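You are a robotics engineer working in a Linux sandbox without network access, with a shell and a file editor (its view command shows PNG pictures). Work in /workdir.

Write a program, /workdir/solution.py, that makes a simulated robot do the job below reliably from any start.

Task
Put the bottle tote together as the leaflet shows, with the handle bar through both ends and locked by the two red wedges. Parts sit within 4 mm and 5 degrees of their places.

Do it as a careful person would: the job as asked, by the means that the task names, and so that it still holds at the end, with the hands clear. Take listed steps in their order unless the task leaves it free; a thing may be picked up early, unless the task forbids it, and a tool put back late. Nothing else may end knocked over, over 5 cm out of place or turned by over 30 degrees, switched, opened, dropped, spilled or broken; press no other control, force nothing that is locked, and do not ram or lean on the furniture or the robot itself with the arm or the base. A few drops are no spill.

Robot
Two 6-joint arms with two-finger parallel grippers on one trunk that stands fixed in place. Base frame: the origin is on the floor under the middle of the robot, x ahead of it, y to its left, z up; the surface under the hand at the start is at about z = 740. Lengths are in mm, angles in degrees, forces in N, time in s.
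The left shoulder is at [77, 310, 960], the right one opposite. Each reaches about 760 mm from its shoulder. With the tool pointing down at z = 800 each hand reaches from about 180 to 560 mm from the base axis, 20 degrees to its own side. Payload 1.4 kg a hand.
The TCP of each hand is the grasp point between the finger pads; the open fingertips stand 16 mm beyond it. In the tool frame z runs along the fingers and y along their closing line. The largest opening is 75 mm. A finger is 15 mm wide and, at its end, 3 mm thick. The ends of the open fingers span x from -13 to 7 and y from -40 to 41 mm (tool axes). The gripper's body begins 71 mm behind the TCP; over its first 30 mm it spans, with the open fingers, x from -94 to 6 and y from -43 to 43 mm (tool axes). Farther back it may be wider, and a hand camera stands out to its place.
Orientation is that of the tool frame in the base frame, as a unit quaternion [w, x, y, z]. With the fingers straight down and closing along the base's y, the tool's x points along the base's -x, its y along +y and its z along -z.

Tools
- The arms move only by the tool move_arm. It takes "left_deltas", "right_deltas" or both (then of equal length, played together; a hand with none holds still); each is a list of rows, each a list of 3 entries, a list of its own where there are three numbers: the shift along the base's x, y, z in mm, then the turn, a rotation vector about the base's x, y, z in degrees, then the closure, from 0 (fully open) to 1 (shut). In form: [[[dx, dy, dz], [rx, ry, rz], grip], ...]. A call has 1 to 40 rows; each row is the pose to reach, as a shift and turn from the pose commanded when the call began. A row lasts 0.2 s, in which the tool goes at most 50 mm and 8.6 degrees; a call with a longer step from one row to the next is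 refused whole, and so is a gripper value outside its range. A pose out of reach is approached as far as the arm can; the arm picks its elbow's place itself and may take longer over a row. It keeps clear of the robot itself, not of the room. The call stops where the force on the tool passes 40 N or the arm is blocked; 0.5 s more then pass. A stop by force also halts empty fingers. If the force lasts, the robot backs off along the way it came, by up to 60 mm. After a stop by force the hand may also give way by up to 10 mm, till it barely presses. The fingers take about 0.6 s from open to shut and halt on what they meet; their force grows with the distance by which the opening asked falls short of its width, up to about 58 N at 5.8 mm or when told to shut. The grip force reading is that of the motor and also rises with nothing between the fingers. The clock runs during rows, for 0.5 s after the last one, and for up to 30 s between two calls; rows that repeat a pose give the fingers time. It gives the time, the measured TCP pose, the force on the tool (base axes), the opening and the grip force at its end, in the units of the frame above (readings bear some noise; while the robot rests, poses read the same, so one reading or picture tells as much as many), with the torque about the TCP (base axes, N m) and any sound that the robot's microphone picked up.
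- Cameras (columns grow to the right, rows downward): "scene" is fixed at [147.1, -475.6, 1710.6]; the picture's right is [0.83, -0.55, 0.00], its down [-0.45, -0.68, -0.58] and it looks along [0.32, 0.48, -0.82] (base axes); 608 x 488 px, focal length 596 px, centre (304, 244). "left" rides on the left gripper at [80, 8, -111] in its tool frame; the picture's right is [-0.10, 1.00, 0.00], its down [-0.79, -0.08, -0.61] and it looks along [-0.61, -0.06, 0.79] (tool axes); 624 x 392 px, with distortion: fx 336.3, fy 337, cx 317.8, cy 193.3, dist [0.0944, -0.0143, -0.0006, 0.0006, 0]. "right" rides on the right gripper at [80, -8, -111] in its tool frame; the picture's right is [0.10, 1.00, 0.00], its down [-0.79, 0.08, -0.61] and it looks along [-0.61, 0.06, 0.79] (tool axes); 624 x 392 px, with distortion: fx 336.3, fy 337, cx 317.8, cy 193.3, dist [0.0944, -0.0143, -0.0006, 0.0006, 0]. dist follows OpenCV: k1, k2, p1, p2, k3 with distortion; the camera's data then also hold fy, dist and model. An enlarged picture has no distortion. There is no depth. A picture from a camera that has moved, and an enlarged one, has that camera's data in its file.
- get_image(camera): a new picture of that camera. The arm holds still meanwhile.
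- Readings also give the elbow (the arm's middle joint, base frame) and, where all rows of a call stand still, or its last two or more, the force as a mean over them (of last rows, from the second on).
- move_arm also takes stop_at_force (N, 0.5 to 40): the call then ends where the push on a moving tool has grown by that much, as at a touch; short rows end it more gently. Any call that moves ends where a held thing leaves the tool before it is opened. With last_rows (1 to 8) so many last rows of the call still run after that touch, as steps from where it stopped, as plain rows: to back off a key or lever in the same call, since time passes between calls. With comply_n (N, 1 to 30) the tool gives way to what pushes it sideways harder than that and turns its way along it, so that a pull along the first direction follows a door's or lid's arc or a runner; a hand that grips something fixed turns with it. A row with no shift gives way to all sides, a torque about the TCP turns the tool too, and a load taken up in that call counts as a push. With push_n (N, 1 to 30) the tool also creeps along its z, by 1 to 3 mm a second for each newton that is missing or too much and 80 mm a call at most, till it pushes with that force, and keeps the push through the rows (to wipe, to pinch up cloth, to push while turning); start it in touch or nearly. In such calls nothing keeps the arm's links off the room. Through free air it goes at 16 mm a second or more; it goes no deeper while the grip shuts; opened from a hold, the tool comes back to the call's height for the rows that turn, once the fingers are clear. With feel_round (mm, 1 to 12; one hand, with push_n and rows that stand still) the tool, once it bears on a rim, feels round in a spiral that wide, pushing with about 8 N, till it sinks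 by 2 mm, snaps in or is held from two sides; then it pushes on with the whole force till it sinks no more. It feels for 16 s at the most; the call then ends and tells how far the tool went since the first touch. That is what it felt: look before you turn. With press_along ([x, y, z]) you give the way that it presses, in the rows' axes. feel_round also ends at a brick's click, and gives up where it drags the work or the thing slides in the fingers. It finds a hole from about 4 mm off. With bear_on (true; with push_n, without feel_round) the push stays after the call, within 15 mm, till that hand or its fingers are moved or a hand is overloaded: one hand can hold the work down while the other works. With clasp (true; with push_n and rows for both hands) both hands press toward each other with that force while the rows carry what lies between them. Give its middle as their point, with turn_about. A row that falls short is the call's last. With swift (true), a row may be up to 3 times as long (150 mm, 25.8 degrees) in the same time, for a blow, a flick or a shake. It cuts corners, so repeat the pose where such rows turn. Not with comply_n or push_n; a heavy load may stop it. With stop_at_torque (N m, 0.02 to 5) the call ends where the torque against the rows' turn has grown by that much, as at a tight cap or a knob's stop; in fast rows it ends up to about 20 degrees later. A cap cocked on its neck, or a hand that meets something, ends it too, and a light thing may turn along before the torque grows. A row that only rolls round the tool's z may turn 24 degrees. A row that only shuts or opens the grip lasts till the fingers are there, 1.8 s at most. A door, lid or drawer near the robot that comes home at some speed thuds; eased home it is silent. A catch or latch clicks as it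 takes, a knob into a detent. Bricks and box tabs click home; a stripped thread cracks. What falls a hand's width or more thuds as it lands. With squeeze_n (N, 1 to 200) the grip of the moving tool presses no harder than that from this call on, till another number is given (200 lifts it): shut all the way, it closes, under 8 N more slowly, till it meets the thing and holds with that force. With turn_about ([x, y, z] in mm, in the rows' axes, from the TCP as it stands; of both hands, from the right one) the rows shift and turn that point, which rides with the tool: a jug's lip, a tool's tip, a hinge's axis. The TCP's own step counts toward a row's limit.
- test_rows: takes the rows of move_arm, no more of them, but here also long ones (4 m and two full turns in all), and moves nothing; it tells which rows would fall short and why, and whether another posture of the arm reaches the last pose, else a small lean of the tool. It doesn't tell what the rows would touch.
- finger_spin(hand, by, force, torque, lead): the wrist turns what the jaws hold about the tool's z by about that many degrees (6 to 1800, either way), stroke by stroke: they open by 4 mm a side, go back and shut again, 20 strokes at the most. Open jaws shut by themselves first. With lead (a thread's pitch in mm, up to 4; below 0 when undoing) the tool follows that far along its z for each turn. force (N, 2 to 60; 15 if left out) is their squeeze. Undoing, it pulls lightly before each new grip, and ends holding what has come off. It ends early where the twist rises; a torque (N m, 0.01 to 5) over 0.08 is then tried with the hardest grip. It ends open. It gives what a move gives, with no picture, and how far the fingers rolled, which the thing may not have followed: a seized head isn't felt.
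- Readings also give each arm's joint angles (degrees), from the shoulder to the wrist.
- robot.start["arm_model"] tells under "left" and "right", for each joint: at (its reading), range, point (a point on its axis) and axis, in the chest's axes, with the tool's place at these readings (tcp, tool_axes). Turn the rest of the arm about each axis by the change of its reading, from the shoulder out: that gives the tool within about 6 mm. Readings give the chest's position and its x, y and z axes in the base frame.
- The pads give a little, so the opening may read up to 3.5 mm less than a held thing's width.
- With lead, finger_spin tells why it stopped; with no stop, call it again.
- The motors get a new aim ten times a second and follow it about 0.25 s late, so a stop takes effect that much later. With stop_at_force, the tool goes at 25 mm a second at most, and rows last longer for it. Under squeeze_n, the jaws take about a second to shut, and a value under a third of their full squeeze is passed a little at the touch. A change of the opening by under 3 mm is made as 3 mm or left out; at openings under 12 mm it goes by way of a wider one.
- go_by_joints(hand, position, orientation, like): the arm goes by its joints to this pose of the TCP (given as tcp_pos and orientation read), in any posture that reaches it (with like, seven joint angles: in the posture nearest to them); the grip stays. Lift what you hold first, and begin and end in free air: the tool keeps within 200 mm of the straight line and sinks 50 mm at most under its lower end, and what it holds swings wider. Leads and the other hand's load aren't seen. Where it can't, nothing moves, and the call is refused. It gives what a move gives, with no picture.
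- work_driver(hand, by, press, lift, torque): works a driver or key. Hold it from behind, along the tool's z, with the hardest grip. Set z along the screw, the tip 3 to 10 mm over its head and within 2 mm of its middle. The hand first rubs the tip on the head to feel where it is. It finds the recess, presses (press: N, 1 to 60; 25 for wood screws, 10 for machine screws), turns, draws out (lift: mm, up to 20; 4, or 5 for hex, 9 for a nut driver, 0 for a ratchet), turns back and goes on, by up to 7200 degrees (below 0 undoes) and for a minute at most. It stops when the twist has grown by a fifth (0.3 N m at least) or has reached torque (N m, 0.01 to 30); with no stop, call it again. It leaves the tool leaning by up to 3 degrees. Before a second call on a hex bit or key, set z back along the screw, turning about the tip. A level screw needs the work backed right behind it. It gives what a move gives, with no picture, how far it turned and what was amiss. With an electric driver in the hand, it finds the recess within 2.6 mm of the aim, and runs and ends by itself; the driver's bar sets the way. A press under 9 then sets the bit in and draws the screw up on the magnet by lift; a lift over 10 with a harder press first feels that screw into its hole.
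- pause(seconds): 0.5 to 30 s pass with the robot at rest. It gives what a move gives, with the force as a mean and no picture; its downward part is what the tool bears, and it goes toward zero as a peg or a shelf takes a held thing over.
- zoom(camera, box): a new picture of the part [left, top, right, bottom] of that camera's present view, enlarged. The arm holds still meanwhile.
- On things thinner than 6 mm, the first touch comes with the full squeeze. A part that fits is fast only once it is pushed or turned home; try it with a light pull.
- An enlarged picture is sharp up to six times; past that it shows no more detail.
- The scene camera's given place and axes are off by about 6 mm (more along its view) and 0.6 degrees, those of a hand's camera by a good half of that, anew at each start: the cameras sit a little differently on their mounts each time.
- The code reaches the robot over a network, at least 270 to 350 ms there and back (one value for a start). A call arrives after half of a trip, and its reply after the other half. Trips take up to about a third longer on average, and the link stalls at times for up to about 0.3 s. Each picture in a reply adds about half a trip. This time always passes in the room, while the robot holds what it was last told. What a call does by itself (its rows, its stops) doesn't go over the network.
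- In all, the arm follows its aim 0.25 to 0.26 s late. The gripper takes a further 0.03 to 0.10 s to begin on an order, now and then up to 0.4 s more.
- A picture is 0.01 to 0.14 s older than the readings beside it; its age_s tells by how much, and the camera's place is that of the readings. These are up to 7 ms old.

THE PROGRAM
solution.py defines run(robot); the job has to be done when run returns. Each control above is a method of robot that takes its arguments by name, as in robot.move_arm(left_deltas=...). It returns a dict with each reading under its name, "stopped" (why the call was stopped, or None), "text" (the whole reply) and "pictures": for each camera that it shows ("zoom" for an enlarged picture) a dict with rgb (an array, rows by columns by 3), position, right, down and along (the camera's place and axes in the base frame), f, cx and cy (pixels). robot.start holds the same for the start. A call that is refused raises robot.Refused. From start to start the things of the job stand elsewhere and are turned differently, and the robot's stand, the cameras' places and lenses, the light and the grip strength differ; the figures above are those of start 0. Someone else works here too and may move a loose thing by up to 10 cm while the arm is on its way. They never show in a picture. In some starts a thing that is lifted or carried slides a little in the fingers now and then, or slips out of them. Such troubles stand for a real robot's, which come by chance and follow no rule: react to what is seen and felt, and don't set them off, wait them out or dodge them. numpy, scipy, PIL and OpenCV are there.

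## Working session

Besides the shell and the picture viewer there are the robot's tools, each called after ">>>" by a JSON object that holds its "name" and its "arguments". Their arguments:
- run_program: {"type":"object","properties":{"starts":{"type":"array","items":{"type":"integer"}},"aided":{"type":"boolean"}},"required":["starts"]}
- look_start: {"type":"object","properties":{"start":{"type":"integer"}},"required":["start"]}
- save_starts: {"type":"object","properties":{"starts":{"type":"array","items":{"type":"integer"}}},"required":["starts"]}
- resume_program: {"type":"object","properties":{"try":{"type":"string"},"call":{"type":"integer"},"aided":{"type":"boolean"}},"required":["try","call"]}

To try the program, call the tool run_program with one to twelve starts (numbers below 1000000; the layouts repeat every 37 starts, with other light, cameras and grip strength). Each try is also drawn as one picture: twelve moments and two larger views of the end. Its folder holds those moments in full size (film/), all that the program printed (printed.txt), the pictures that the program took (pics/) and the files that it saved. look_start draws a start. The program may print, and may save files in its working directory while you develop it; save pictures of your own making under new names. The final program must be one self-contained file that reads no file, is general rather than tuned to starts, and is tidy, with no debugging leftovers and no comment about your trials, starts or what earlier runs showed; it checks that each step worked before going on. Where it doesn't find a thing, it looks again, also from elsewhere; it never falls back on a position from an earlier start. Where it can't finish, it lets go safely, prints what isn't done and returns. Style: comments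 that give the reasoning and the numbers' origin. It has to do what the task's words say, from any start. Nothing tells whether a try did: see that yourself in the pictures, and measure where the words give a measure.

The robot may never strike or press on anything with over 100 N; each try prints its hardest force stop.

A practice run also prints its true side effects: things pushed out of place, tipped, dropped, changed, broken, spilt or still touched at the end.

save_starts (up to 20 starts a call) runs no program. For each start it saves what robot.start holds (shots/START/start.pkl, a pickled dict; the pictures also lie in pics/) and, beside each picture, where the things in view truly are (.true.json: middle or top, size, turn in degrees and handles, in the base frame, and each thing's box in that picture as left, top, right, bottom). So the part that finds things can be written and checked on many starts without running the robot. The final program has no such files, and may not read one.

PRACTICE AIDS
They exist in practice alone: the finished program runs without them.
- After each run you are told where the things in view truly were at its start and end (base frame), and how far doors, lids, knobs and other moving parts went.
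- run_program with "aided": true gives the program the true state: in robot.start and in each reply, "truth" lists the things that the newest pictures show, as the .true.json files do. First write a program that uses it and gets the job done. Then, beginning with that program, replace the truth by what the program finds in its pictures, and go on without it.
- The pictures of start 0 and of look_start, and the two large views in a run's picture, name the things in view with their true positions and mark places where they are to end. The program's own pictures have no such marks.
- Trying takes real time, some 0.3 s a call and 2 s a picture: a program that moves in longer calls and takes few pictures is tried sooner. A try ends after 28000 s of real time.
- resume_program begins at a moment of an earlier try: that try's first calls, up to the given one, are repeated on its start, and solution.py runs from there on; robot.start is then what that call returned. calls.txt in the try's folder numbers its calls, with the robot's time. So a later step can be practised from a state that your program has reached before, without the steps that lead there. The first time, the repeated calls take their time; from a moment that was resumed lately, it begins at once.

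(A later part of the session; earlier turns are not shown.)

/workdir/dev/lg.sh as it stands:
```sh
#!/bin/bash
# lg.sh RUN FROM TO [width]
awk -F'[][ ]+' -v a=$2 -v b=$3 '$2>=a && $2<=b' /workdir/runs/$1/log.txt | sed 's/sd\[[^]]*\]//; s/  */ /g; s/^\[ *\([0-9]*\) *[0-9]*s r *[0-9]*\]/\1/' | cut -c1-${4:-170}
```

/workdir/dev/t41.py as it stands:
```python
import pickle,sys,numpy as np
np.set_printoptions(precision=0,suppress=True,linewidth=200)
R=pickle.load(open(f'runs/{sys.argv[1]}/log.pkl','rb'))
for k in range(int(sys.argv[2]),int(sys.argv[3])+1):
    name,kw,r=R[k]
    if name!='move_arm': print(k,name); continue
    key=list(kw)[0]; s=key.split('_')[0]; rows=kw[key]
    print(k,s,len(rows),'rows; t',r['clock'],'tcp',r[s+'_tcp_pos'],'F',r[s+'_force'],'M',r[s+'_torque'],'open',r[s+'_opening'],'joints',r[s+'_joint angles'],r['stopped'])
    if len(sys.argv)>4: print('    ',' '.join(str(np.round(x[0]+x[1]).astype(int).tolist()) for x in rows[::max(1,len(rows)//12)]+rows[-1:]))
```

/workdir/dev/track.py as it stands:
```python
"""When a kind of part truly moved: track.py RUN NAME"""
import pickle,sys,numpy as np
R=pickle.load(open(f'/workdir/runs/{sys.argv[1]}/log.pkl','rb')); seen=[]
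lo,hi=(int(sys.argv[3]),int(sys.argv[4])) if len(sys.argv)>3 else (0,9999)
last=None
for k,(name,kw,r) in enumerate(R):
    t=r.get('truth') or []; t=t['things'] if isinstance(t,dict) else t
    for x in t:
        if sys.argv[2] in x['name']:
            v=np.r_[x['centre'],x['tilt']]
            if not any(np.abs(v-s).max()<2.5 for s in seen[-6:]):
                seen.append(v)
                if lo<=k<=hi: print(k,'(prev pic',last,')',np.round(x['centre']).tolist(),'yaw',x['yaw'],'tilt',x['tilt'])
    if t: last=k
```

>>> {"name": "run_program", "arguments": {"starts": [74,76,77,79,80,83,84,86,87,91,92,93], "aided": true}}

```text
start 74: the program ran to its end; ended at 3093 s after 906 calls; force stops 0; side effects: none; picture: runs/022_start74/film.png
truly, at the start (base frame, mm): tote end middle [460.0, 320.0, 849.0], turned 0.0 degrees; tote end middle [460.0, 255.0, 849.0], turned 0.0 degrees; long divider middle [505.0, -280.0, 793.0], turned -90.0 degrees; short divider middle [450.0, 190.0, 789.0], turned 0.0 degrees; side rail middle [395.0, -280.0, 775.0], turned -90.0 degrees; side rail middle [450.0, -280.0, 775.0], turned -90.0 degrees; handle bar middle [640.0, -280.0, 778.0], turned -90.0 degrees; tusk wedge middle [405.0, 385.0, 790.0], turned 0.0 degrees; tusk wedge middle [475.0, 385.0, 790.0], turned 0.0 degrees
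truly, at the end (base frame, mm): tote end middle [437.0, 222.0, 849.0], turned 2.0 degrees; tote end middle [283.0, 268.0, 825.0], turned 90.0 degrees; long divider middle [501.0, -376.0, 793.0], turned -88.0 degrees; short divider middle [430.0, 93.0, 789.0], turned 2.0 degrees; side rail middle [391.0, -380.0, 775.0], turned -88.0 degrees; side rail middle [446.0, -377.0, 775.0], turned -88.0 degrees; handle bar middle [636.0, -371.0, 778.0], turned -88.0 degrees; tusk wedge middle [377.0, 285.0, 790.0], turned 2.0 degrees; tusk wedge middle [447.0, 288.0, 790.0], turned 2.0 degrees
[38] (injected slide)
[39] the left arm was stopped: stopped in row 29 (left hand): the arm was blocked; the commanded pose is now the measured one
[46] the left arm was stopped: stopped in row 16 (left hand): the arm was blocked; the commanded pose is now the measured one
[53] the left arm was stopped: stopped in row 10 (left hand): the arm was blocked; the commanded pose is now the measured one
[60] the left arm was stopped: stopped in row 10 (left hand): the arm was blocked; the commanded pose is now the measured one
[68] the left arm didn't get where it was sent
[151] the end doesn't go in
[233] the end doesn't go in
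[314] the end doesn't go in
[424] the far end has slid in the fingers
[584] the far end has slid in the fingers
[589] there is no grasp that gets the end to its place
[736] the end doesn't go in
[818] the end doesn't go in
[896] the end doesn't go in
[896] Not finished: the end couldn't be put in.  Still to go in: end, end, long divider, short divider, rail, rail, handle bar, wedge, wedge
[899] the left arm didn't get where it was sent

start 76: the program ran to its end; ended at 1449 s after 539 calls; force stops 0; side effects: none; picture: runs/022_start76/film.png
truly, at the start (base frame, mm): tote end middle [460.0, 370.0, 849.0], turned 0.0 degrees; tote end middle [460.0, 305.0, 849.0], turned 0.0 degrees; long divider middle [505.0, -230.0, 793.0], turned -90.0 degrees; short divider middle [450.0, 240.0, 789.0], turned 0.0 degrees; side rail middle [339.0, -296.0, 755.0], turned 115.0 degrees; side rail middle [450.0, -230.0, 775.0], turned -90.0 degrees; handle bar middle [640.0, -230.0, 778.0], turned -90.0 degrees; tusk wedge middle [405.0, 435.0, 790.0], turned 0.0 degrees; tusk wedge middle [475.0, 435.0, 790.0], turned 0.0 degrees; tote floor middle [475.0, 50.0, 764.0], turned -90.0 degrees; tote board middle [520.0, 50.0, 764.0], turned -90.0 degrees
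truly, at the end (base frame, mm): tote end middle [475.0, -45.0, 859.0], turned 0.0 degrees; tote end middle [476.0, 143.0, 859.0], turned 0.0 degrees; long divider middle [476.0, 49.0, 803.0], turned -90.0 degrees; short divider middle [475.0, 49.0, 807.0], turned 0.0 degrees; side rail middle [408.0, 50.0, 833.0], turned -90.0 degrees; side rail middle [543.0, 50.0, 833.0], turned -90.0 degrees; handle bar middle [476.0, 49.0, 926.0], turned -90.0 degrees; tusk wedge middle [477.0, 156.0, 939.0], turned 0.0 degrees; tusk wedge middle [475.0, -58.0, 939.0], turned 180.0 degrees
[127] (injected slide)
[133] the long divider has slid in the fingers
[353] (injected slide)
[359] the bar has slid in the fingers
[445] the left arm didn't get where it was sent

start 77: the program ran to its end; ended at 1501 s after 543 calls; force stops 0; side effects: none; picture: runs/022_start77/film.png
truly, at the start (base frame, mm): tote end middle [510.0, 370.0, 849.0], turned 0.0 degrees; tote end middle [510.0, 305.0, 849.0], turned 0.0 degrees; long divider middle [555.0, -230.0, 793.0], turned -90.0 degrees; short divider middle [500.0, 240.0, 789.0], turned 0.0 degrees; side rail middle [445.0, -230.0, 775.0], turned -90.0 degrees; side rail middle [621.0, -221.0, 775.0], turned -91.0 degrees; handle bar middle [690.0, -230.0, 778.0], turned -90.0 degrees; tusk wedge middle [455.0, 435.0, 790.0], turned 0.0 degrees; tusk wedge middle [525.0, 435.0, 790.0], turned 0.0 degrees
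truly, at the end (base frame, mm): tote end middle [526.0, -44.0, 859.0], turned 0.0 degrees; tote end middle [526.0, 144.0, 859.0], turned 0.0 degrees; long divider middle [526.0, 50.0, 803.0], turned -90.0 degrees; short divider middle [526.0, 50.0, 807.0], turned 0.0 degrees; side rail middle [594.0, 50.0, 833.0], turned -90.0 degrees; side rail middle [458.0, 50.0, 833.0], turned -90.0 degrees; handle bar middle [527.0, 50.0, 926.0], turned -90.0 degrees; tusk wedge middle [527.0, -57.0, 939.0], turned 0.0 degrees; tusk wedge middle [527.0, 156.0, 939.0], turned 0.0 degrees

start 79: the program ran to its end; ended at 1622 s after 638 calls; force stops 0; side effects: none; picture: runs/022_start79/film.png
truly, at the start (base frame, mm): tote end middle [510.0, 320.0, 849.0], turned 0.0 degrees; tote end middle [510.0, 255.0, 849.0], turned 0.0 degrees; long divider middle [555.0, -280.0, 793.0], turned -90.0 degrees; short divider middle [500.0, 190.0, 789.0], turned 0.0 degrees; side rail middle [445.0, -280.0, 775.0], turned -90.0 degrees; side rail middle [500.0, -280.0, 775.0], turned -90.0 degrees; handle bar middle [690.0, -280.0, 778.0], turned -90.0 degrees; tusk wedge middle [455.0, 385.0, 790.0], turned 0.0 degrees; tusk wedge middle [525.0, 385.0, 790.0], turned 0.0 degrees
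truly, at the end (base frame, mm): tote end middle [525.0, 94.0, 859.0], turned 0.0 degrees; tote end middle [525.0, -95.0, 859.0], turned 0.0 degrees; long divider middle [525.0, -1.0, 803.0], turned -90.0 degrees; short divider middle [525.0, -2.0, 807.0], turned 0.0 degrees; side rail middle [593.0, 0.0, 833.0], turned -90.0 degrees; side rail middle [457.0, -1.0, 833.0], turned -90.0 degrees; handle bar middle [526.0, -1.0, 926.0], turned 90.0 degrees; tusk wedge middle [525.0, 106.0, 939.0], turned -1.0 degrees; tusk wedge middle [526.0, -108.0, 939.0], turned 0.0 degrees
[175] (injected slide)
[182] the long divider has slid in the fingers
[207] (injected slide)
[214] the far end has slid in the fingers

start 80: the program ran to its end; ended at 1653 s after 563 calls; force stops 0; side effects: none; picture: runs/022_start80/film.png
truly, at the start (base frame, mm): tote end middle [460.0, 320.0, 849.0], turned 0.0 degrees; tote end middle [460.0, 255.0, 849.0], turned 0.0 degrees; long divider middle [505.0, -280.0, 793.0], turned -90.0 degrees; short divider middle [450.0, 190.0, 789.0], turned 0.0 degrees; side rail middle [395.0, -280.0, 775.0], turned -90.0 degrees; side rail middle [573.0, -263.0, 775.0], turned 104.0 degrees; handle bar middle [640.0, -280.0, 778.0], turned -90.0 degrees; tusk wedge middle [405.0, 385.0, 790.0], turned 0.0 degrees; tusk wedge middle [475.0, 385.0, 790.0], turned 0.0 degrees; tote floor middle [475.0, 0.0, 764.0], turned -90.0 degrees; tote board middle [520.0, 0.0, 764.0], turned -90.0 degrees
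truly, at the end (base frame, mm): tote end middle [475.0, 94.0, 859.0], turned 0.0 degrees; tote end middle [476.0, -94.0, 859.0], turned 0.0 degrees; long divider middle [476.0, 0.0, 803.0], turned -90.0 degrees; short divider middle [476.0, 0.0, 807.0], turned 0.0 degrees; side rail middle [544.0, 0.0, 833.0], turned -90.0 degrees; side rail middle [408.0, 0.0, 833.0], turned -90.0 degrees; handle bar middle [475.0, -1.0, 926.0], turned -90.0 degrees; tusk wedge middle [476.0, 106.0, 939.0], turned -1.0 degrees; tusk wedge middle [475.0, -108.0, 939.0], turned 1.0 degrees
[75] the part slipped out of the fingers
[94] (injected slide)
[167] there is no grasp that gets the long divider to its place
[174] there is no grasp that gets the long divider to its place
[183] there is no grasp that gets the long divider to its place
[190] there is no grasp that gets the long divider to its place
[205] there is no grasp that gets the long divider to its place
[212] there is no grasp that gets the long divider to its place
[219] there is no grasp that gets the long divider to its place
[237] there is no grasp that gets the long divider to its place
[244] there is no grasp that gets the long divider to its place
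[251] there is no grasp that gets the long divider to its place
[516] (injected slide)
[524] the wedge 1 has slid in the fingers

start 83: the program ran to its end; ended at 1536 s after 594 calls; force stops 0; side effects: none; picture: runs/022_start83/film.png
truly, at the start (base frame, mm): tote end middle [510.0, 320.0, 849.0], turned 0.0 degrees; tote end middle [510.0, 255.0, 849.0], turned 0.0 degrees; long divider middle [555.0, -280.0, 793.0], turned -90.0 degrees; short divider middle [500.0, 190.0, 789.0], turned 0.0 degrees; side rail middle [445.0, -280.0, 775.0], turned -90.0 degrees; side rail middle [633.0, -317.0, 775.0], turned 104.0 degrees; handle bar middle [690.0, -280.0, 778.0], turned -90.0 degrees; tusk wedge middle [455.0, 385.0, 790.0], turned 0.0 degrees; tusk wedge middle [525.0, 385.0, 790.0], turned 0.0 degrees
truly, at the end (base frame, mm): tote end middle [525.0, 93.0, 859.0], turned 0.0 degrees; tote end middle [526.0, -95.0, 859.0], turned 0.0 degrees; long divider middle [525.0, -2.0, 803.0], turned -90.0 degrees; short divider middle [526.0, -2.0, 807.0], turned 0.0 degrees; side rail middle [594.0, -1.0, 833.0], turned 90.0 degrees; side rail middle [458.0, 0.0, 833.0], turned -90.0 degrees; handle bar middle [526.0, -1.0, 926.0], turned -90.0 degrees; tusk wedge middle [527.0, -108.0, 939.0], turned -1.0 degrees; tusk wedge middle [526.0, 106.0, 939.0], turned 0.0 degrees
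[349] the bar has slid in the fingers
[542] (injected slide)
[550] the wedge 2 has slid in the fingers

start 84: the program ran to its end; ended at 1157 s after 488 calls; force stops 0; side effects: none; picture: runs/022_start84/film.png
truly, at the start (base frame, mm): tote end middle [460.0, 370.0, 849.0], turned 0.0 degrees; tote end middle [460.0, 305.0, 849.0], turned 0.0 degrees; long divider middle [505.0, -230.0, 793.0], turned -90.0 degrees; short divider middle [450.0, 240.0, 789.0], turned 0.0 degrees; side rail middle [395.0, -230.0, 775.0], turned -90.0 degrees; side rail middle [569.0, -223.0, 775.0], turned 100.0 degrees; handle bar middle [640.0, -230.0, 778.0], turned -90.0 degrees; tusk wedge middle [405.0, 435.0, 790.0], turned 0.0 degrees; tusk wedge middle [475.0, 435.0, 790.0], turned 0.0 degrees
truly, at the end (base frame, mm): tote end middle [476.0, -44.0, 859.0], turned 0.0 degrees; tote end middle [476.0, 144.0, 859.0], turned 0.0 degrees; long divider middle [476.0, 50.0, 803.0], turned -90.0 degrees; short divider middle [476.0, 51.0, 807.0], turned 0.0 degrees; side rail middle [544.0, 50.0, 833.0], turned -90.0 degrees; side rail middle [408.0, 50.0, 833.0], turned 90.0 degrees; handle bar middle [477.0, 50.0, 926.0], turned -90.0 degrees; tusk wedge middle [477.0, 158.0, 939.0], turned 0.0 degrees; tusk wedge middle [477.0, -56.0, 939.0], turned 0.0 degrees

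start 86: the program ran to its end; ended at 1252 s after 485 calls; force stops 0; side effects: none; picture: runs/022_start86/film.png
truly, at the start (base frame, mm): tote end middle [460.0, 320.0, 849.0], turned 0.0 degrees; tote end middle [460.0, 255.0, 849.0], turned 0.0 degrees; long divider middle [505.0, -280.0, 793.0], turned -90.0 degrees; short divider middle [450.0, 190.0, 789.0], turned 0.0 degrees; side rail middle [395.0, -280.0, 775.0], turned -90.0 degrees; side rail middle [567.0, -344.0, 775.0], turned 89.0 degrees; handle bar middle [640.0, -280.0, 778.0], turned -90.0 degrees; tusk wedge middle [405.0, 385.0, 790.0], turned 0.0 degrees; tusk wedge middle [475.0, 385.0, 790.0], turned 0.0 degrees; tote floor middle [475.0, 0.0, 764.0], turned -90.0 degrees; tote board middle [520.0, 0.0, 764.0], turned -90.0 degrees
truly, at the end (base frame, mm): tote end middle [476.0, 94.0, 859.0], turned 0.0 degrees; tote end middle [476.0, -94.0, 859.0], turned 0.0 degrees; long divider middle [475.0, 0.0, 803.0], turned -90.0 degrees; short divider middle [476.0, 0.0, 807.0], turned 0.0 degrees; side rail middle [407.0, 0.0, 833.0], turned -90.0 degrees; side rail middle [544.0, 0.0, 833.0], turned -90.0 degrees; handle bar middle [476.0, 0.0, 926.0], turned -90.0 degrees; tusk wedge middle [477.0, 107.0, 939.0], turned 0.0 degrees; tusk wedge middle [476.0, -107.0, 939.0], turned 0.0 degrees
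[174] the short divider has slid in the fingers

start 87: the program ran to its end; ended at 1350 s after 505 calls; force stops 0; side effects: none; picture: runs/022_start87/film.png
truly, at the start (base frame, mm): tote end middle [460.0, 420.0, 849.0], turned 0.0 degrees; tote end middle [460.0, 355.0, 849.0], turned 0.0 degrees; long divider middle [505.0, -180.0, 793.0], turned -90.0 degrees; short divider middle [450.0, 290.0, 789.0], turned 0.0 degrees; side rail middle [395.0, -215.0, 775.0], turned 90.0 degrees; side rail middle [450.0, -180.0, 775.0], turned -90.0 degrees; handle bar middle [640.0, -180.0, 778.0], turned -90.0 degrees; tusk wedge middle [405.0, 485.0, 790.0], turned 0.0 degrees; tusk wedge middle [475.0, 485.0, 790.0], turned 0.0 degrees
truly, at the end (base frame, mm): tote end middle [476.0, 7.0, 859.0], turned 0.0 degrees; tote end middle [476.0, 194.0, 859.0], turned 0.0 degrees; long divider middle [476.0, 101.0, 803.0], turned -90.0 degrees; short divider middle [476.0, 101.0, 807.0], turned 0.0 degrees; side rail middle [408.0, 100.0, 833.0], turned 90.0 degrees; side rail middle [544.0, 100.0, 833.0], turned -90.0 degrees; handle bar middle [476.0, 101.0, 926.0], turned -90.0 degrees; tusk wedge middle [476.0, -6.0, 939.0], turned -2.0 degrees; tusk wedge middle [477.0, 207.0, 939.0], turned 0.0 degrees
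[80] (injected slide)
[157] (injected slide)
[165] the short divider has slid in the fingers
[274] the part slipped out of the fingers

start 91: the program ran to its end; ended at 1596 s after 641 calls; force stops 0; side effects: none; picture: runs/022_start91/film.png
truly, at the start (base frame, mm): tote end middle [460.0, 320.0, 849.0], turned 0.0 degrees; tote end middle [460.0, 255.0, 849.0], turned 0.0 degrees; long divider middle [505.0, -280.0, 793.0], turned -90.0 degrees; short divider middle [450.0, 190.0, 789.0], turned 0.0 degrees; side rail middle [425.0, -345.0, 775.0], turned -90.0 degrees; side rail middle [450.0, -280.0, 775.0], turned -90.0 degrees; handle bar middle [640.0, -280.0, 778.0], turned -90.0 degrees; tusk wedge middle [405.0, 385.0, 790.0], turned 0.0 degrees; tusk wedge middle [475.0, 385.0, 790.0], turned 0.0 degrees
truly, at the end (base frame, mm): tote end middle [475.0, -94.0, 859.0], turned 0.0 degrees; tote end middle [476.0, 93.0, 859.0], turned 0.0 degrees; long divider middle [475.0, 0.0, 803.0], turned -90.0 degrees; short divider middle [475.0, 0.0, 807.0], turned 0.0 degrees; side rail middle [408.0, 0.0, 833.0], turned 90.0 degrees; side rail middle [544.0, 0.0, 833.0], turned -90.0 degrees; handle bar middle [476.0, 0.0, 926.0], turned -90.0 degrees; tusk wedge middle [477.0, 107.0, 939.0], turned -1.0 degrees; tusk wedge middle [476.0, -107.0, 939.0], turned 0.0 degrees
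[50] the far end has slid in the fingers
[55] the far end has moved
[129] (injected slide)
[136] the long divider has slid in the fingers
[169] the right arm didn't get where it was sent
[182] (injected slide)
[190] the short divider has slid in the fingers
[471] the right arm didn't get where it was sent

start 92: the program ran to its end; ended at 1584 s after 596 calls; force stops 0; side effects: none; picture: runs/022_start92/film.png
truly, at the start (base frame, mm): tote end middle [510.0, 420.0, 849.0], turned 0.0 degrees; tote end middle [510.0, 355.0, 849.0], turned 0.0 degrees; long divider middle [555.0, -180.0, 793.0], turned -90.0 degrees; short divider middle [500.0, 290.0, 789.0], turned 0.0 degrees; side rail middle [421.0, -216.0, 775.0], turned 105.0 degrees; side rail middle [500.0, -180.0, 775.0], turned -90.0 degrees; handle bar middle [690.0, -180.0, 778.0], turned -90.0 degrees; tusk wedge middle [455.0, 485.0, 790.0], turned 0.0 degrees; tusk wedge middle [525.0, 485.0, 790.0], turned 0.0 degrees
truly, at the end (base frame, mm): tote end middle [526.0, 6.0, 859.0], turned 0.0 degrees; tote end middle [526.0, 194.0, 859.0], turned 0.0 degrees; long divider middle [525.0, 100.0, 803.0], turned -90.0 degrees; short divider middle [526.0, 100.0, 807.0], turned 0.0 degrees; side rail middle [458.0, 99.0, 833.0], turned -90.0 degrees; side rail middle [594.0, 100.0, 833.0], turned -90.0 degrees; handle bar middle [527.0, 100.0, 926.0], turned -90.0 degrees; tusk wedge middle [527.0, -6.0, 939.0], turned -1.0 degrees; tusk wedge middle [527.0, 207.0, 939.0], turned 1.0 degrees
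[239] (injected slide)
[247] the rail 2 has slid in the fingers
[415] the wedge 1 isn't where it was
[428] the wedge 1 isn't where it was
[441] the wedge 1 isn't where it was
[454] the wedge 1 isn't where it was
[467] the wedge 1 isn't where it was
[530] (injected slide)
[530] there is no grasp that gets the wedge to its place

start 93: the program ran to its end; ended at 1403 s after 541 calls; force stops 0; side effects: none; picture: runs/022_start93/film.png
truly, at the start (base frame, mm): tote end middle [510.0, 370.0, 849.0], turned 0.0 degrees; tote end middle [510.0, 305.0, 849.0], turned 0.0 degrees; long divider middle [555.0, -230.0, 793.0], turned -90.0 degrees; short divider middle [500.0, 240.0, 789.0], turned 0.0 degrees; side rail middle [445.0, -230.0, 775.0], turned -90.0 degrees; side rail middle [607.0, -279.0, 775.0], turned 96.0 degrees; handle bar middle [690.0, -230.0, 778.0], turned -90.0 degrees; tusk wedge middle [455.0, 435.0, 790.0], turned 0.0 degrees; tusk wedge middle [525.0, 435.0, 790.0], turned 0.0 degrees
truly, at the end (base frame, mm): tote end middle [526.0, -45.0, 859.0], turned 0.0 degrees; tote end middle [525.0, 144.0, 859.0], turned 0.0 degrees; long divider middle [526.0, 49.0, 803.0], turned -90.0 degrees; short divider middle [526.0, 49.0, 807.0], turned 0.0 degrees; side rail middle [594.0, 50.0, 833.0], turned -90.0 degrees; side rail middle [458.0, 49.0, 833.0], turned -90.0 degrees; handle bar middle [526.0, 49.0, 926.0], turned 90.0 degrees; tusk wedge middle [525.0, 157.0, 939.0], turned 1.0 degrees; tusk wedge middle [527.0, -58.0, 939.0], turned 1.0 degrees
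[319] the bar has slid in the fingers
[324] the bar isn't where it was
[435] (injected slide)
[435] there is no grasp that gets the wedge to its place
```

```bash
cd /workdir; export OMP_NUM_THREADS=1; dev/lg.sh 022_start74 34 84 190 | grep -v mates; python3 dev/t41.py 022_start74 38 69 | grep rows | cut -c1-150; python3 dev/track.py 022_start74 "short divider" 30 90
```

```text
35 gripped 11.5 of 12.0 lag [-0.1 -0.1 0. 0.1 0.3 -0.1]
38 look l:46/0.90 s:157/0.88 | far end 50/0.93 w0.81 [-15.6 254.8 129.6] yaw -0.1 up [ 0. -0.4] ERR [ 0.4 -0.2 -0.4] yaw -0.1 truetilt 0
38 lifted far end bottom 36.0
38 INJECTED SLIDE of far end [ -0. -0.1 58.9 -0.1 -18.3 -0. ]
38 end PUT left far end cost 3.2 act 0.0 at [-34. -1. 96.] z [0.67, -0.01, -0.74] x [-0.7 -0. -0.7] open 28 back 60.0
39 !! stopped in row 29 (left hand): the arm was blocked; the commanded pose is now the measured one clock: 130.1 | left_tcp_pos: [456.4, 32.4, 928.8] | left_orientation: [0.362, 0.098, 0.88
39 PRINT the left arm was stopped: stopped in row 29 (left hand): the arm was blocked; the commanded pose is now the measured one
40 watcher [ -51.8 -347.8 252.9]
44 look l:28/0.35 r:78/0.35 s:38/0.20 | far end 118/0.69 w0.31 [-10.2 63.7 120.2] yaw 6.7 up [ 9.4 -31. ] ERR [-0.2 -0.3 1.2] yaw -0.3 truetilt 34
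44 end PUT left far end cost 2.2 act 0.0 at [-18. 0. 154.] z [0.81, 0.02, -0.58] x [-0.6 -0. -0.8] open 28 back 60.0
46 !! stopped in row 16 (left hand): the arm was blocked; the commanded pose is now the measured one clock: 171.0 | left_tcp_pos: [436.6, 29.6, 941.0] | left_orientation: [0.376, 0.113, 0.88
46 PRINT the left arm was stopped: stopped in row 16 (left hand): the arm was blocked; the commanded pose is now the measured one
47 watcher [-224.5 -275.1 210.8]
51 look l:18/0.23 r:148/0.39 s:33/0.18 | far end 125/0.73 w0.22 [-25.5 58.4 133.9] yaw 4.7 up [ 6.7 -30.8] ERR [-1.5 1.4 1.9] yaw -0.3 truetilt 33
51 end PUT left far end cost 5.2 act 0.0 at [-19. 0. 150.] z [0.8, 0.0, -0.59] x [-0.6 0. -0.8] open 28 back 60.0
53 !! stopped in row 10 (left hand): the arm was blocked; the commanded pose is now the measured one clock: 201.5 | left_tcp_pos: [436.9, 28.9, 943.2] | left_orientation: [0.376, 0.121, 0.87
53 PRINT the left arm was stopped: stopped in row 10 (left hand): the arm was blocked; the commanded pose is now the measured one
54 watcher [-326.9 -189. 217. ]
58 look l:19/0.22 r:120/0.40 s:29/0.16 | far end 97/0.63 w0.19 [-25.5 57.1 138.6] yaw 4.7 up [ 6.4 -31.1] ERR [-1.5 1.1 5.6] yaw -0.3 truetilt 33
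58 end PUT left far end cost 8.2 act 0.0 at [-19. -0. 147.] z [0.81, -0.0, -0.59] x [-0.6 0. -0.8] open 28 back 60.0
60 !! stopped in row 10 (left hand): the arm was blocked; the commanded pose is now the measured one clock: 236.3 | left_tcp_pos: [443.1, 26.2, 945.2] | left_orientation: [0.39, 0.111, 0.876
60 PRINT the left arm was stopped: stopped in row 10 (left hand): the arm was blocked; the commanded pose is now the measured one
61 watcher [ 36.4 -242.9 395.2]
65 look l:21/0.31 r:60/0.19 s:38/0.20 | far end 101/0.67 w0.29 [-19.6 55.4 136.1] yaw 5.0 up [ 7. -30.] ERR [-0.6 0.4 0.1] yaw 0.0 truetilt 32
65 end PASS right far end cost 1.9 act 0.0 at [ 19. 0. 107.] z [-0.94, -0.0, -0.34] x [ 0.3 0. -0.9] open 28 back 60.0
68 PRINT the left arm didn't get where it was sent
69 watcher [-415.1 -43.2 226.9]
73 look l:21/0.17 r:113/0.41 s:30/0.19 | far end 90/0.82 w0.38 [-157.7 77.5 186.5] yaw -53.2 up [ 28.1 -22.9] ERR [ 0.3 -0.5 9.5] yaw -0.2 truetilt 39
73 end PUT left far end cost 2.1 act 0.0 at [ -9. -1. 143.] z [0.99, -0.01, -0.16] x [-0.2 0. -1. ] open 28 back 60.0
76 watcher [ 30.9 -258.7 330.2]
80 look l:7/0.50 r:95/0.27 s:25/0.20 | far end 112/0.79 w0.52 [ 9.6 -91.9 127.5] yaw -1.0 up [-0.9 -1.2] ERR [-1.4 1.1 0.5] yaw -0.0 truetilt 1
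81 advance [13] -> left 14.7 astray 0.2
84 look l:8/0.57 r:72/0.43 s:28/0.21 | far end 102/0.81 w0.58 [ -0.3 -94. 117.9] yaw -0.2 up [-0.4 0.2] ERR [-1.3 -0. 0.9] yaw -0.2 truetilt 0
39 left 29 rows; t 130.1 tcp [456.4, 32.4, 928.8] F [0.4, -1.7, -0.7] M [0.03, -0.02, 0.0] open 11.5 joints [48.5, 43.9, 0.0, 65.9, 56.1, 142.9, 28.8]
40 right 38 rows; t 138.7 tcp [410.0, -213.6, 996.3] F [0.1, 0.9, -0.5] M [-0.02, 0.01, -0.02] open 74.9 joints [-4.3, -15.9, 0.0, 140.6, 6.3, 34.6, -
45 right 38 rows; t 166.3 tcp [182.8, -534.1, 1038.2] F [-0.4, 1.7, -0.6] M [-0.01, 0.0, 0.03] open 74.9 joints [-62.1, 0.3, 0.0, 90.1, 79.8, 90.4, -0
46 left 16 rows; t 171.0 tcp [436.6, 29.6, 941.0] F [0.8, -1.4, -1.2] M [-0.03, -0.01, 0.03] open 11.5 joints [50.8, 38.3, 0.0, 72.9, 53.2, 143.3, 28.
47 right 18 rows; t 175.6 tcp [338.7, -172.8, 961.3] F [-0.1, -0.7, -0.4] M [-0.02, 0.01, 0.03] open 74.9 joints [-4.5, 6.1, 0.0, 122.6, 38.3, 24.2, -
52 right 18 rows; t 198.1 tcp [181.4, -531.3, 1040.7] F [0.1, 0.3, 0.0] M [-0.01, 0.0, -0.01] open 74.9 joints [-62.1, -0.7, 0.0, 90.5, 80.0, 90.2, -0
53 left 10 rows; t 201.5 tcp [436.9, 28.9, 943.2] F [1.4, -0.9, -1.6] M [-0.01, 0.01, 0.0] open 11.5 joints [50.9, 38.3, 0.0, 72.6, 53.3, 143.4, 27.3]
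54 right 25 rows; t 207.4 tcp [266.9, -121.8, 973.7] F [1.6, -0.6, 0.3] M [0.01, -0.04, 0.03] open 74.9 joints [10.4, -35.3, 0.0, 158.9, -2.6, 45.9, 4
59 right 28 rows; t 232.8 tcp [182.3, -532.4, 1036.4] F [0.1, 0.0, -0.8] M [-0.01, -0.02, -0.01] open 74.9 joints [-62.1, -0.3, 0.0, 91.0, 79.4, 90.0,
60 left 10 rows; t 236.3 tcp [443.1, 26.2, 945.2] F [1.6, -1.6, -2.0] M [-0.01, 0.01, 0.04] open 11.5 joints [50.6, 38.1, 0.0, 72.9, 50.8, 143.8, 26.7
61 right 22 rows; t 241.8 tcp [484.2, -165.4, 1034.5] F [-0.9, -0.2, 1.4] M [-0.01, -0.01, -0.03] open 74.9 joints [-4.8, 33.1, 0.0, 81.1, 73.4, 22.8,
66 right 20 rows; t 269.2 tcp [183.8, -528.6, 1035.2] F [0.2, -0.5, -1.3] M [0.0, -0.03, 0.03] open 74.9 joints [-61.5, -0.7, 0.0, 91.8, 79.2, 90.0, -
67 left 36 rows; t 277.5 tcp [294.2, 44.1, 972.9] F [0.4, 0.5, -0.7] M [-0.02, -0.06, 0.01] open 11.5 joints [28.6, -7.5, 0.0, 128.5, 16.4, 43.8, -14.
68 left 8 rows; t 280.0 tcp [337.4, 60.8, 988.4] F [-0.9, -0.3, -1.6] M [-0.06, -0.06, -0.04] open 11.5 joints [34.7, -6.3, 0.0, 116.3, 28.8, 75.0, -6
69 right 36 rows; t 289.4 tcp [191.3, -20.2, 989.8] F [-0.3, 0.1, 0.5] M [-0.02, 0.03, -0.01] open 74.9 joints [75.1, -40.8, 0.0, 160.2, -5.1, 123.4, 
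39 (prev pic 38 ) [428.0, 92.0, 789.0] yaw 2.0 tilt 3
40 (prev pic 39 ) [428.0, 89.0, 789.0] yaw 2.0 tilt 7
46 (prev pic 45 ) [429.0, 93.0, 789.0] yaw 2.0 tilt 0
```

```bash
cd /workdir; export OMP_NUM_THREADS=1; dev/lg.sh 022_start80 72 96 170 | grep -v mates; echo ...; dev/lg.sh 022_start80 160 270 170 | grep -v -e mates -e "look [lr]:[0-9]*/[0-9.]*$"; python3 dev/track.py 022_start80 "long divider" 60 270 | awk 'NR%2==1' | head -40
```

```text
74 gripped 11.6 of 12.0 lag [ 0. -0. -0. 0.1 -0.1 -0.1]
75 !! stopped in row 6 (left hand): the held thing left the tool; the commanded pose is now the measured one clock: 211.3 | left_tcp_pos: [472.8, 321.1, 979.6] | left_ori
75 PRINT the part slipped out of the fingers
77 look l:88/0.54
80 look r:84/0.59
81 spot near end True 3 [-12.1 330. 94.1] yaw -0.1 up [-0. 6.8] ERR [-0.1 0. 0.1] yaw -0.1 truetilt 7
81 end TAKE left near end cost 2.1 act 0.0 at [-29. 0. 98.] z [0.87, 0.0, -0.5] x [-0.5 0. -0.9] open 34 back 60.0
87 look l:145/0.88 s:188/0.96 | near end 146/0.91 w0.91 [-12. 330.3 93.3] yaw 0.1 up [0. 6.8] ERR [-0. 0.3 -0.7] yaw 0.1 truetilt 7
91 gripped 11.6 of 12.0 lag [-0. -0.3 0. 0.3 0. -0. ]
94 look l:38/0.79 s:170/0.88 | near end 63/0.85 w0.62 [-12.3 330.2 129.4] yaw 0.2 up [0.2 6.9] ERR [-0.3 0.2 -0.6] yaw 0.2 truetilt 7
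94 lifted near end bottom 35.7
94 INJECTED SLIDE of near end [ 0. 2.3 19.4 -0. -6.1 0.7]
94 end PUT left near end cost 2.7 act 0.0 at [-30. -0. 80.] z [0.81, -0.0, -0.59] x [-0.6 0. -0.8] open 29 back 60.0
96 watcher [-179.5 -215.4 252.7]
...
160 look r:241/0.95 l:176/0.76 | long divider 50/0.93 w0.50 [ 0.6 -0. 47.7] yaw -90.2 up [ 0.3 -0.2] ERR [ 0.6 1. -0.3] yaw -0.2 truetilt 0
167 spot long divider True 3 [-0.8 -1.5 48.1] yaw -90.3 up [-1.5 -0.1] ERR [-0.8 -0.5 0.1] yaw -0.3 truetilt 0
167 PRINT there is no grasp that gets the long divider to its place
174 spot long divider True 3 [-1.5 -1.3 48.2] yaw -90.5 up [-2.2 -0.4] ERR [-1.5 -0.3 0.2] yaw -0.5 truetilt 0
174 PRINT there is no grasp that gets the long divider to its place
183 spot long divider True 3 [-0.9 -1.4 47.9] yaw -90.2 up [-2. -0.3] ERR [-0.9 -0.4 -0.1] yaw -0.2 truetilt 0
183 PRINT there is no grasp that gets the long divider to its place
190 spot long divider True 3 [-1.7 -1.1 47.7] yaw -90.2 up [-3.3 -0.1] ERR [-1.7 -0.1 -0.3] yaw -0.2 truetilt 0
190 PRINT there is no grasp that gets the long divider to its place
198 spot long divider True 3 [-0.3 -2.3 48.2] yaw -90.3 up [-0.8 -1. ] ERR [-0.3 -1.3 0.2] yaw -0.3 truetilt 0
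205 spot long divider True 6 [-0.5 -1.3 47.8] yaw -90.1 up [-1.3 -0.1] ERR [-0.5 -0.3 -0.2] yaw -0.1 truetilt 0
205 PRINT there is no grasp that gets the long divider to its place
212 spot long divider True 3 [-0.2 -0.9 47.9] yaw -90.0 up [-0.9 0. ] ERR [-0.2 0.1 -0.1] yaw -0.0 truetilt 0
212 PRINT there is no grasp that gets the long divider to its place
219 spot long divider True 3 [-1.3 -1.2 47.9] yaw -90.2 up [-2.6 -0.1] ERR [-1.3 -0.2 -0.1] yaw -0.2 truetilt 0
219 PRINT there is no grasp that gets the long divider to its place
229 spot long divider True 3 [-0.6 -2.6 50.2] yaw -90.0 up [-0.5 0.2] ERR [-0.6 -1.6 2.2] yaw 0.0 truetilt 0
237 spot long divider True 6 [-1.1 -1.2 48. ] yaw -90.1 up [-2.1 -0.1] ERR [-1.1 -0.2 0. ] yaw -0.1 truetilt 0
237 PRINT there is no grasp that gets the long divider to its place
244 spot long divider True 3 [-0.3 -1. 47.7] yaw -90.0 up [-1.2 0. ] ERR [-0.3 0. -0.3] yaw -0.0 truetilt 0
244 PRINT there is no grasp that gets the long divider to its place
251 spot long divider True 3 [-0.1 -1.1 47.8] yaw -90.1 up [-0.7 -0.1] ERR [-0.1 -0.1 -0.2] yaw -0.1 truetilt 0
251 PRINT there is no grasp that gets the long divider to its place
258 spot long divider True 3 [ 0.1 -1.1 48.1] yaw -90.1 up [0.3 0. ] ERR [ 0.1 -0.1 0.1] yaw -0.1 truetilt 0
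258 short divider TAKE left short divider cost 1.9 act 0.0 at [-28. 0. 58.] z [0.64, 0.0, -0.77] x [-0.8 0. -0.6] open 30 back 60.0
262 look l:203/0.91 s:144/0.85 | short divider 34/0.97 w0.98 [-25. 189.9 33.6] yaw 0.2 up [0. 0.1] ERR [-0. -0.1 -0.4] yaw 0.2 truetilt 0
267 gripped 7.4 of 8.0 lag [-0. -0.1 -0. 0.3 0.1 -0.1]
270 look l:176/0.88 s:122/0.96 | short divider 22/0.81 w0.53 [-26.5 190.6 68.9] yaw 0.3 up [ 0.3 -0.4] ERR [ 0.5 -0.4 -0.1] yaw 0.3 truetilt 0
270 lifted short divider bottom 34.5
270 short divider PUT left short divider cost 2.1 act 0.0 at [-29. 0. 57.] z [0.64, -0.01, -0.77] x [-0.8 0. -0.6] open 24 back 60.0
133 (prev pic 132 ) [503.0, -280.0, 828.0] yaw -90.0 tilt 0
141 (prev pic 140 ) [465.0, 1.0, 830.0] yaw -129.0 tilt 12
147 (prev pic 146 ) [472.0, -1.0, 803.0] yaw -90.0 tilt 6
155 (prev pic 154 ) [475.0, -1.0, 803.0] yaw -90.0 tilt 0
```

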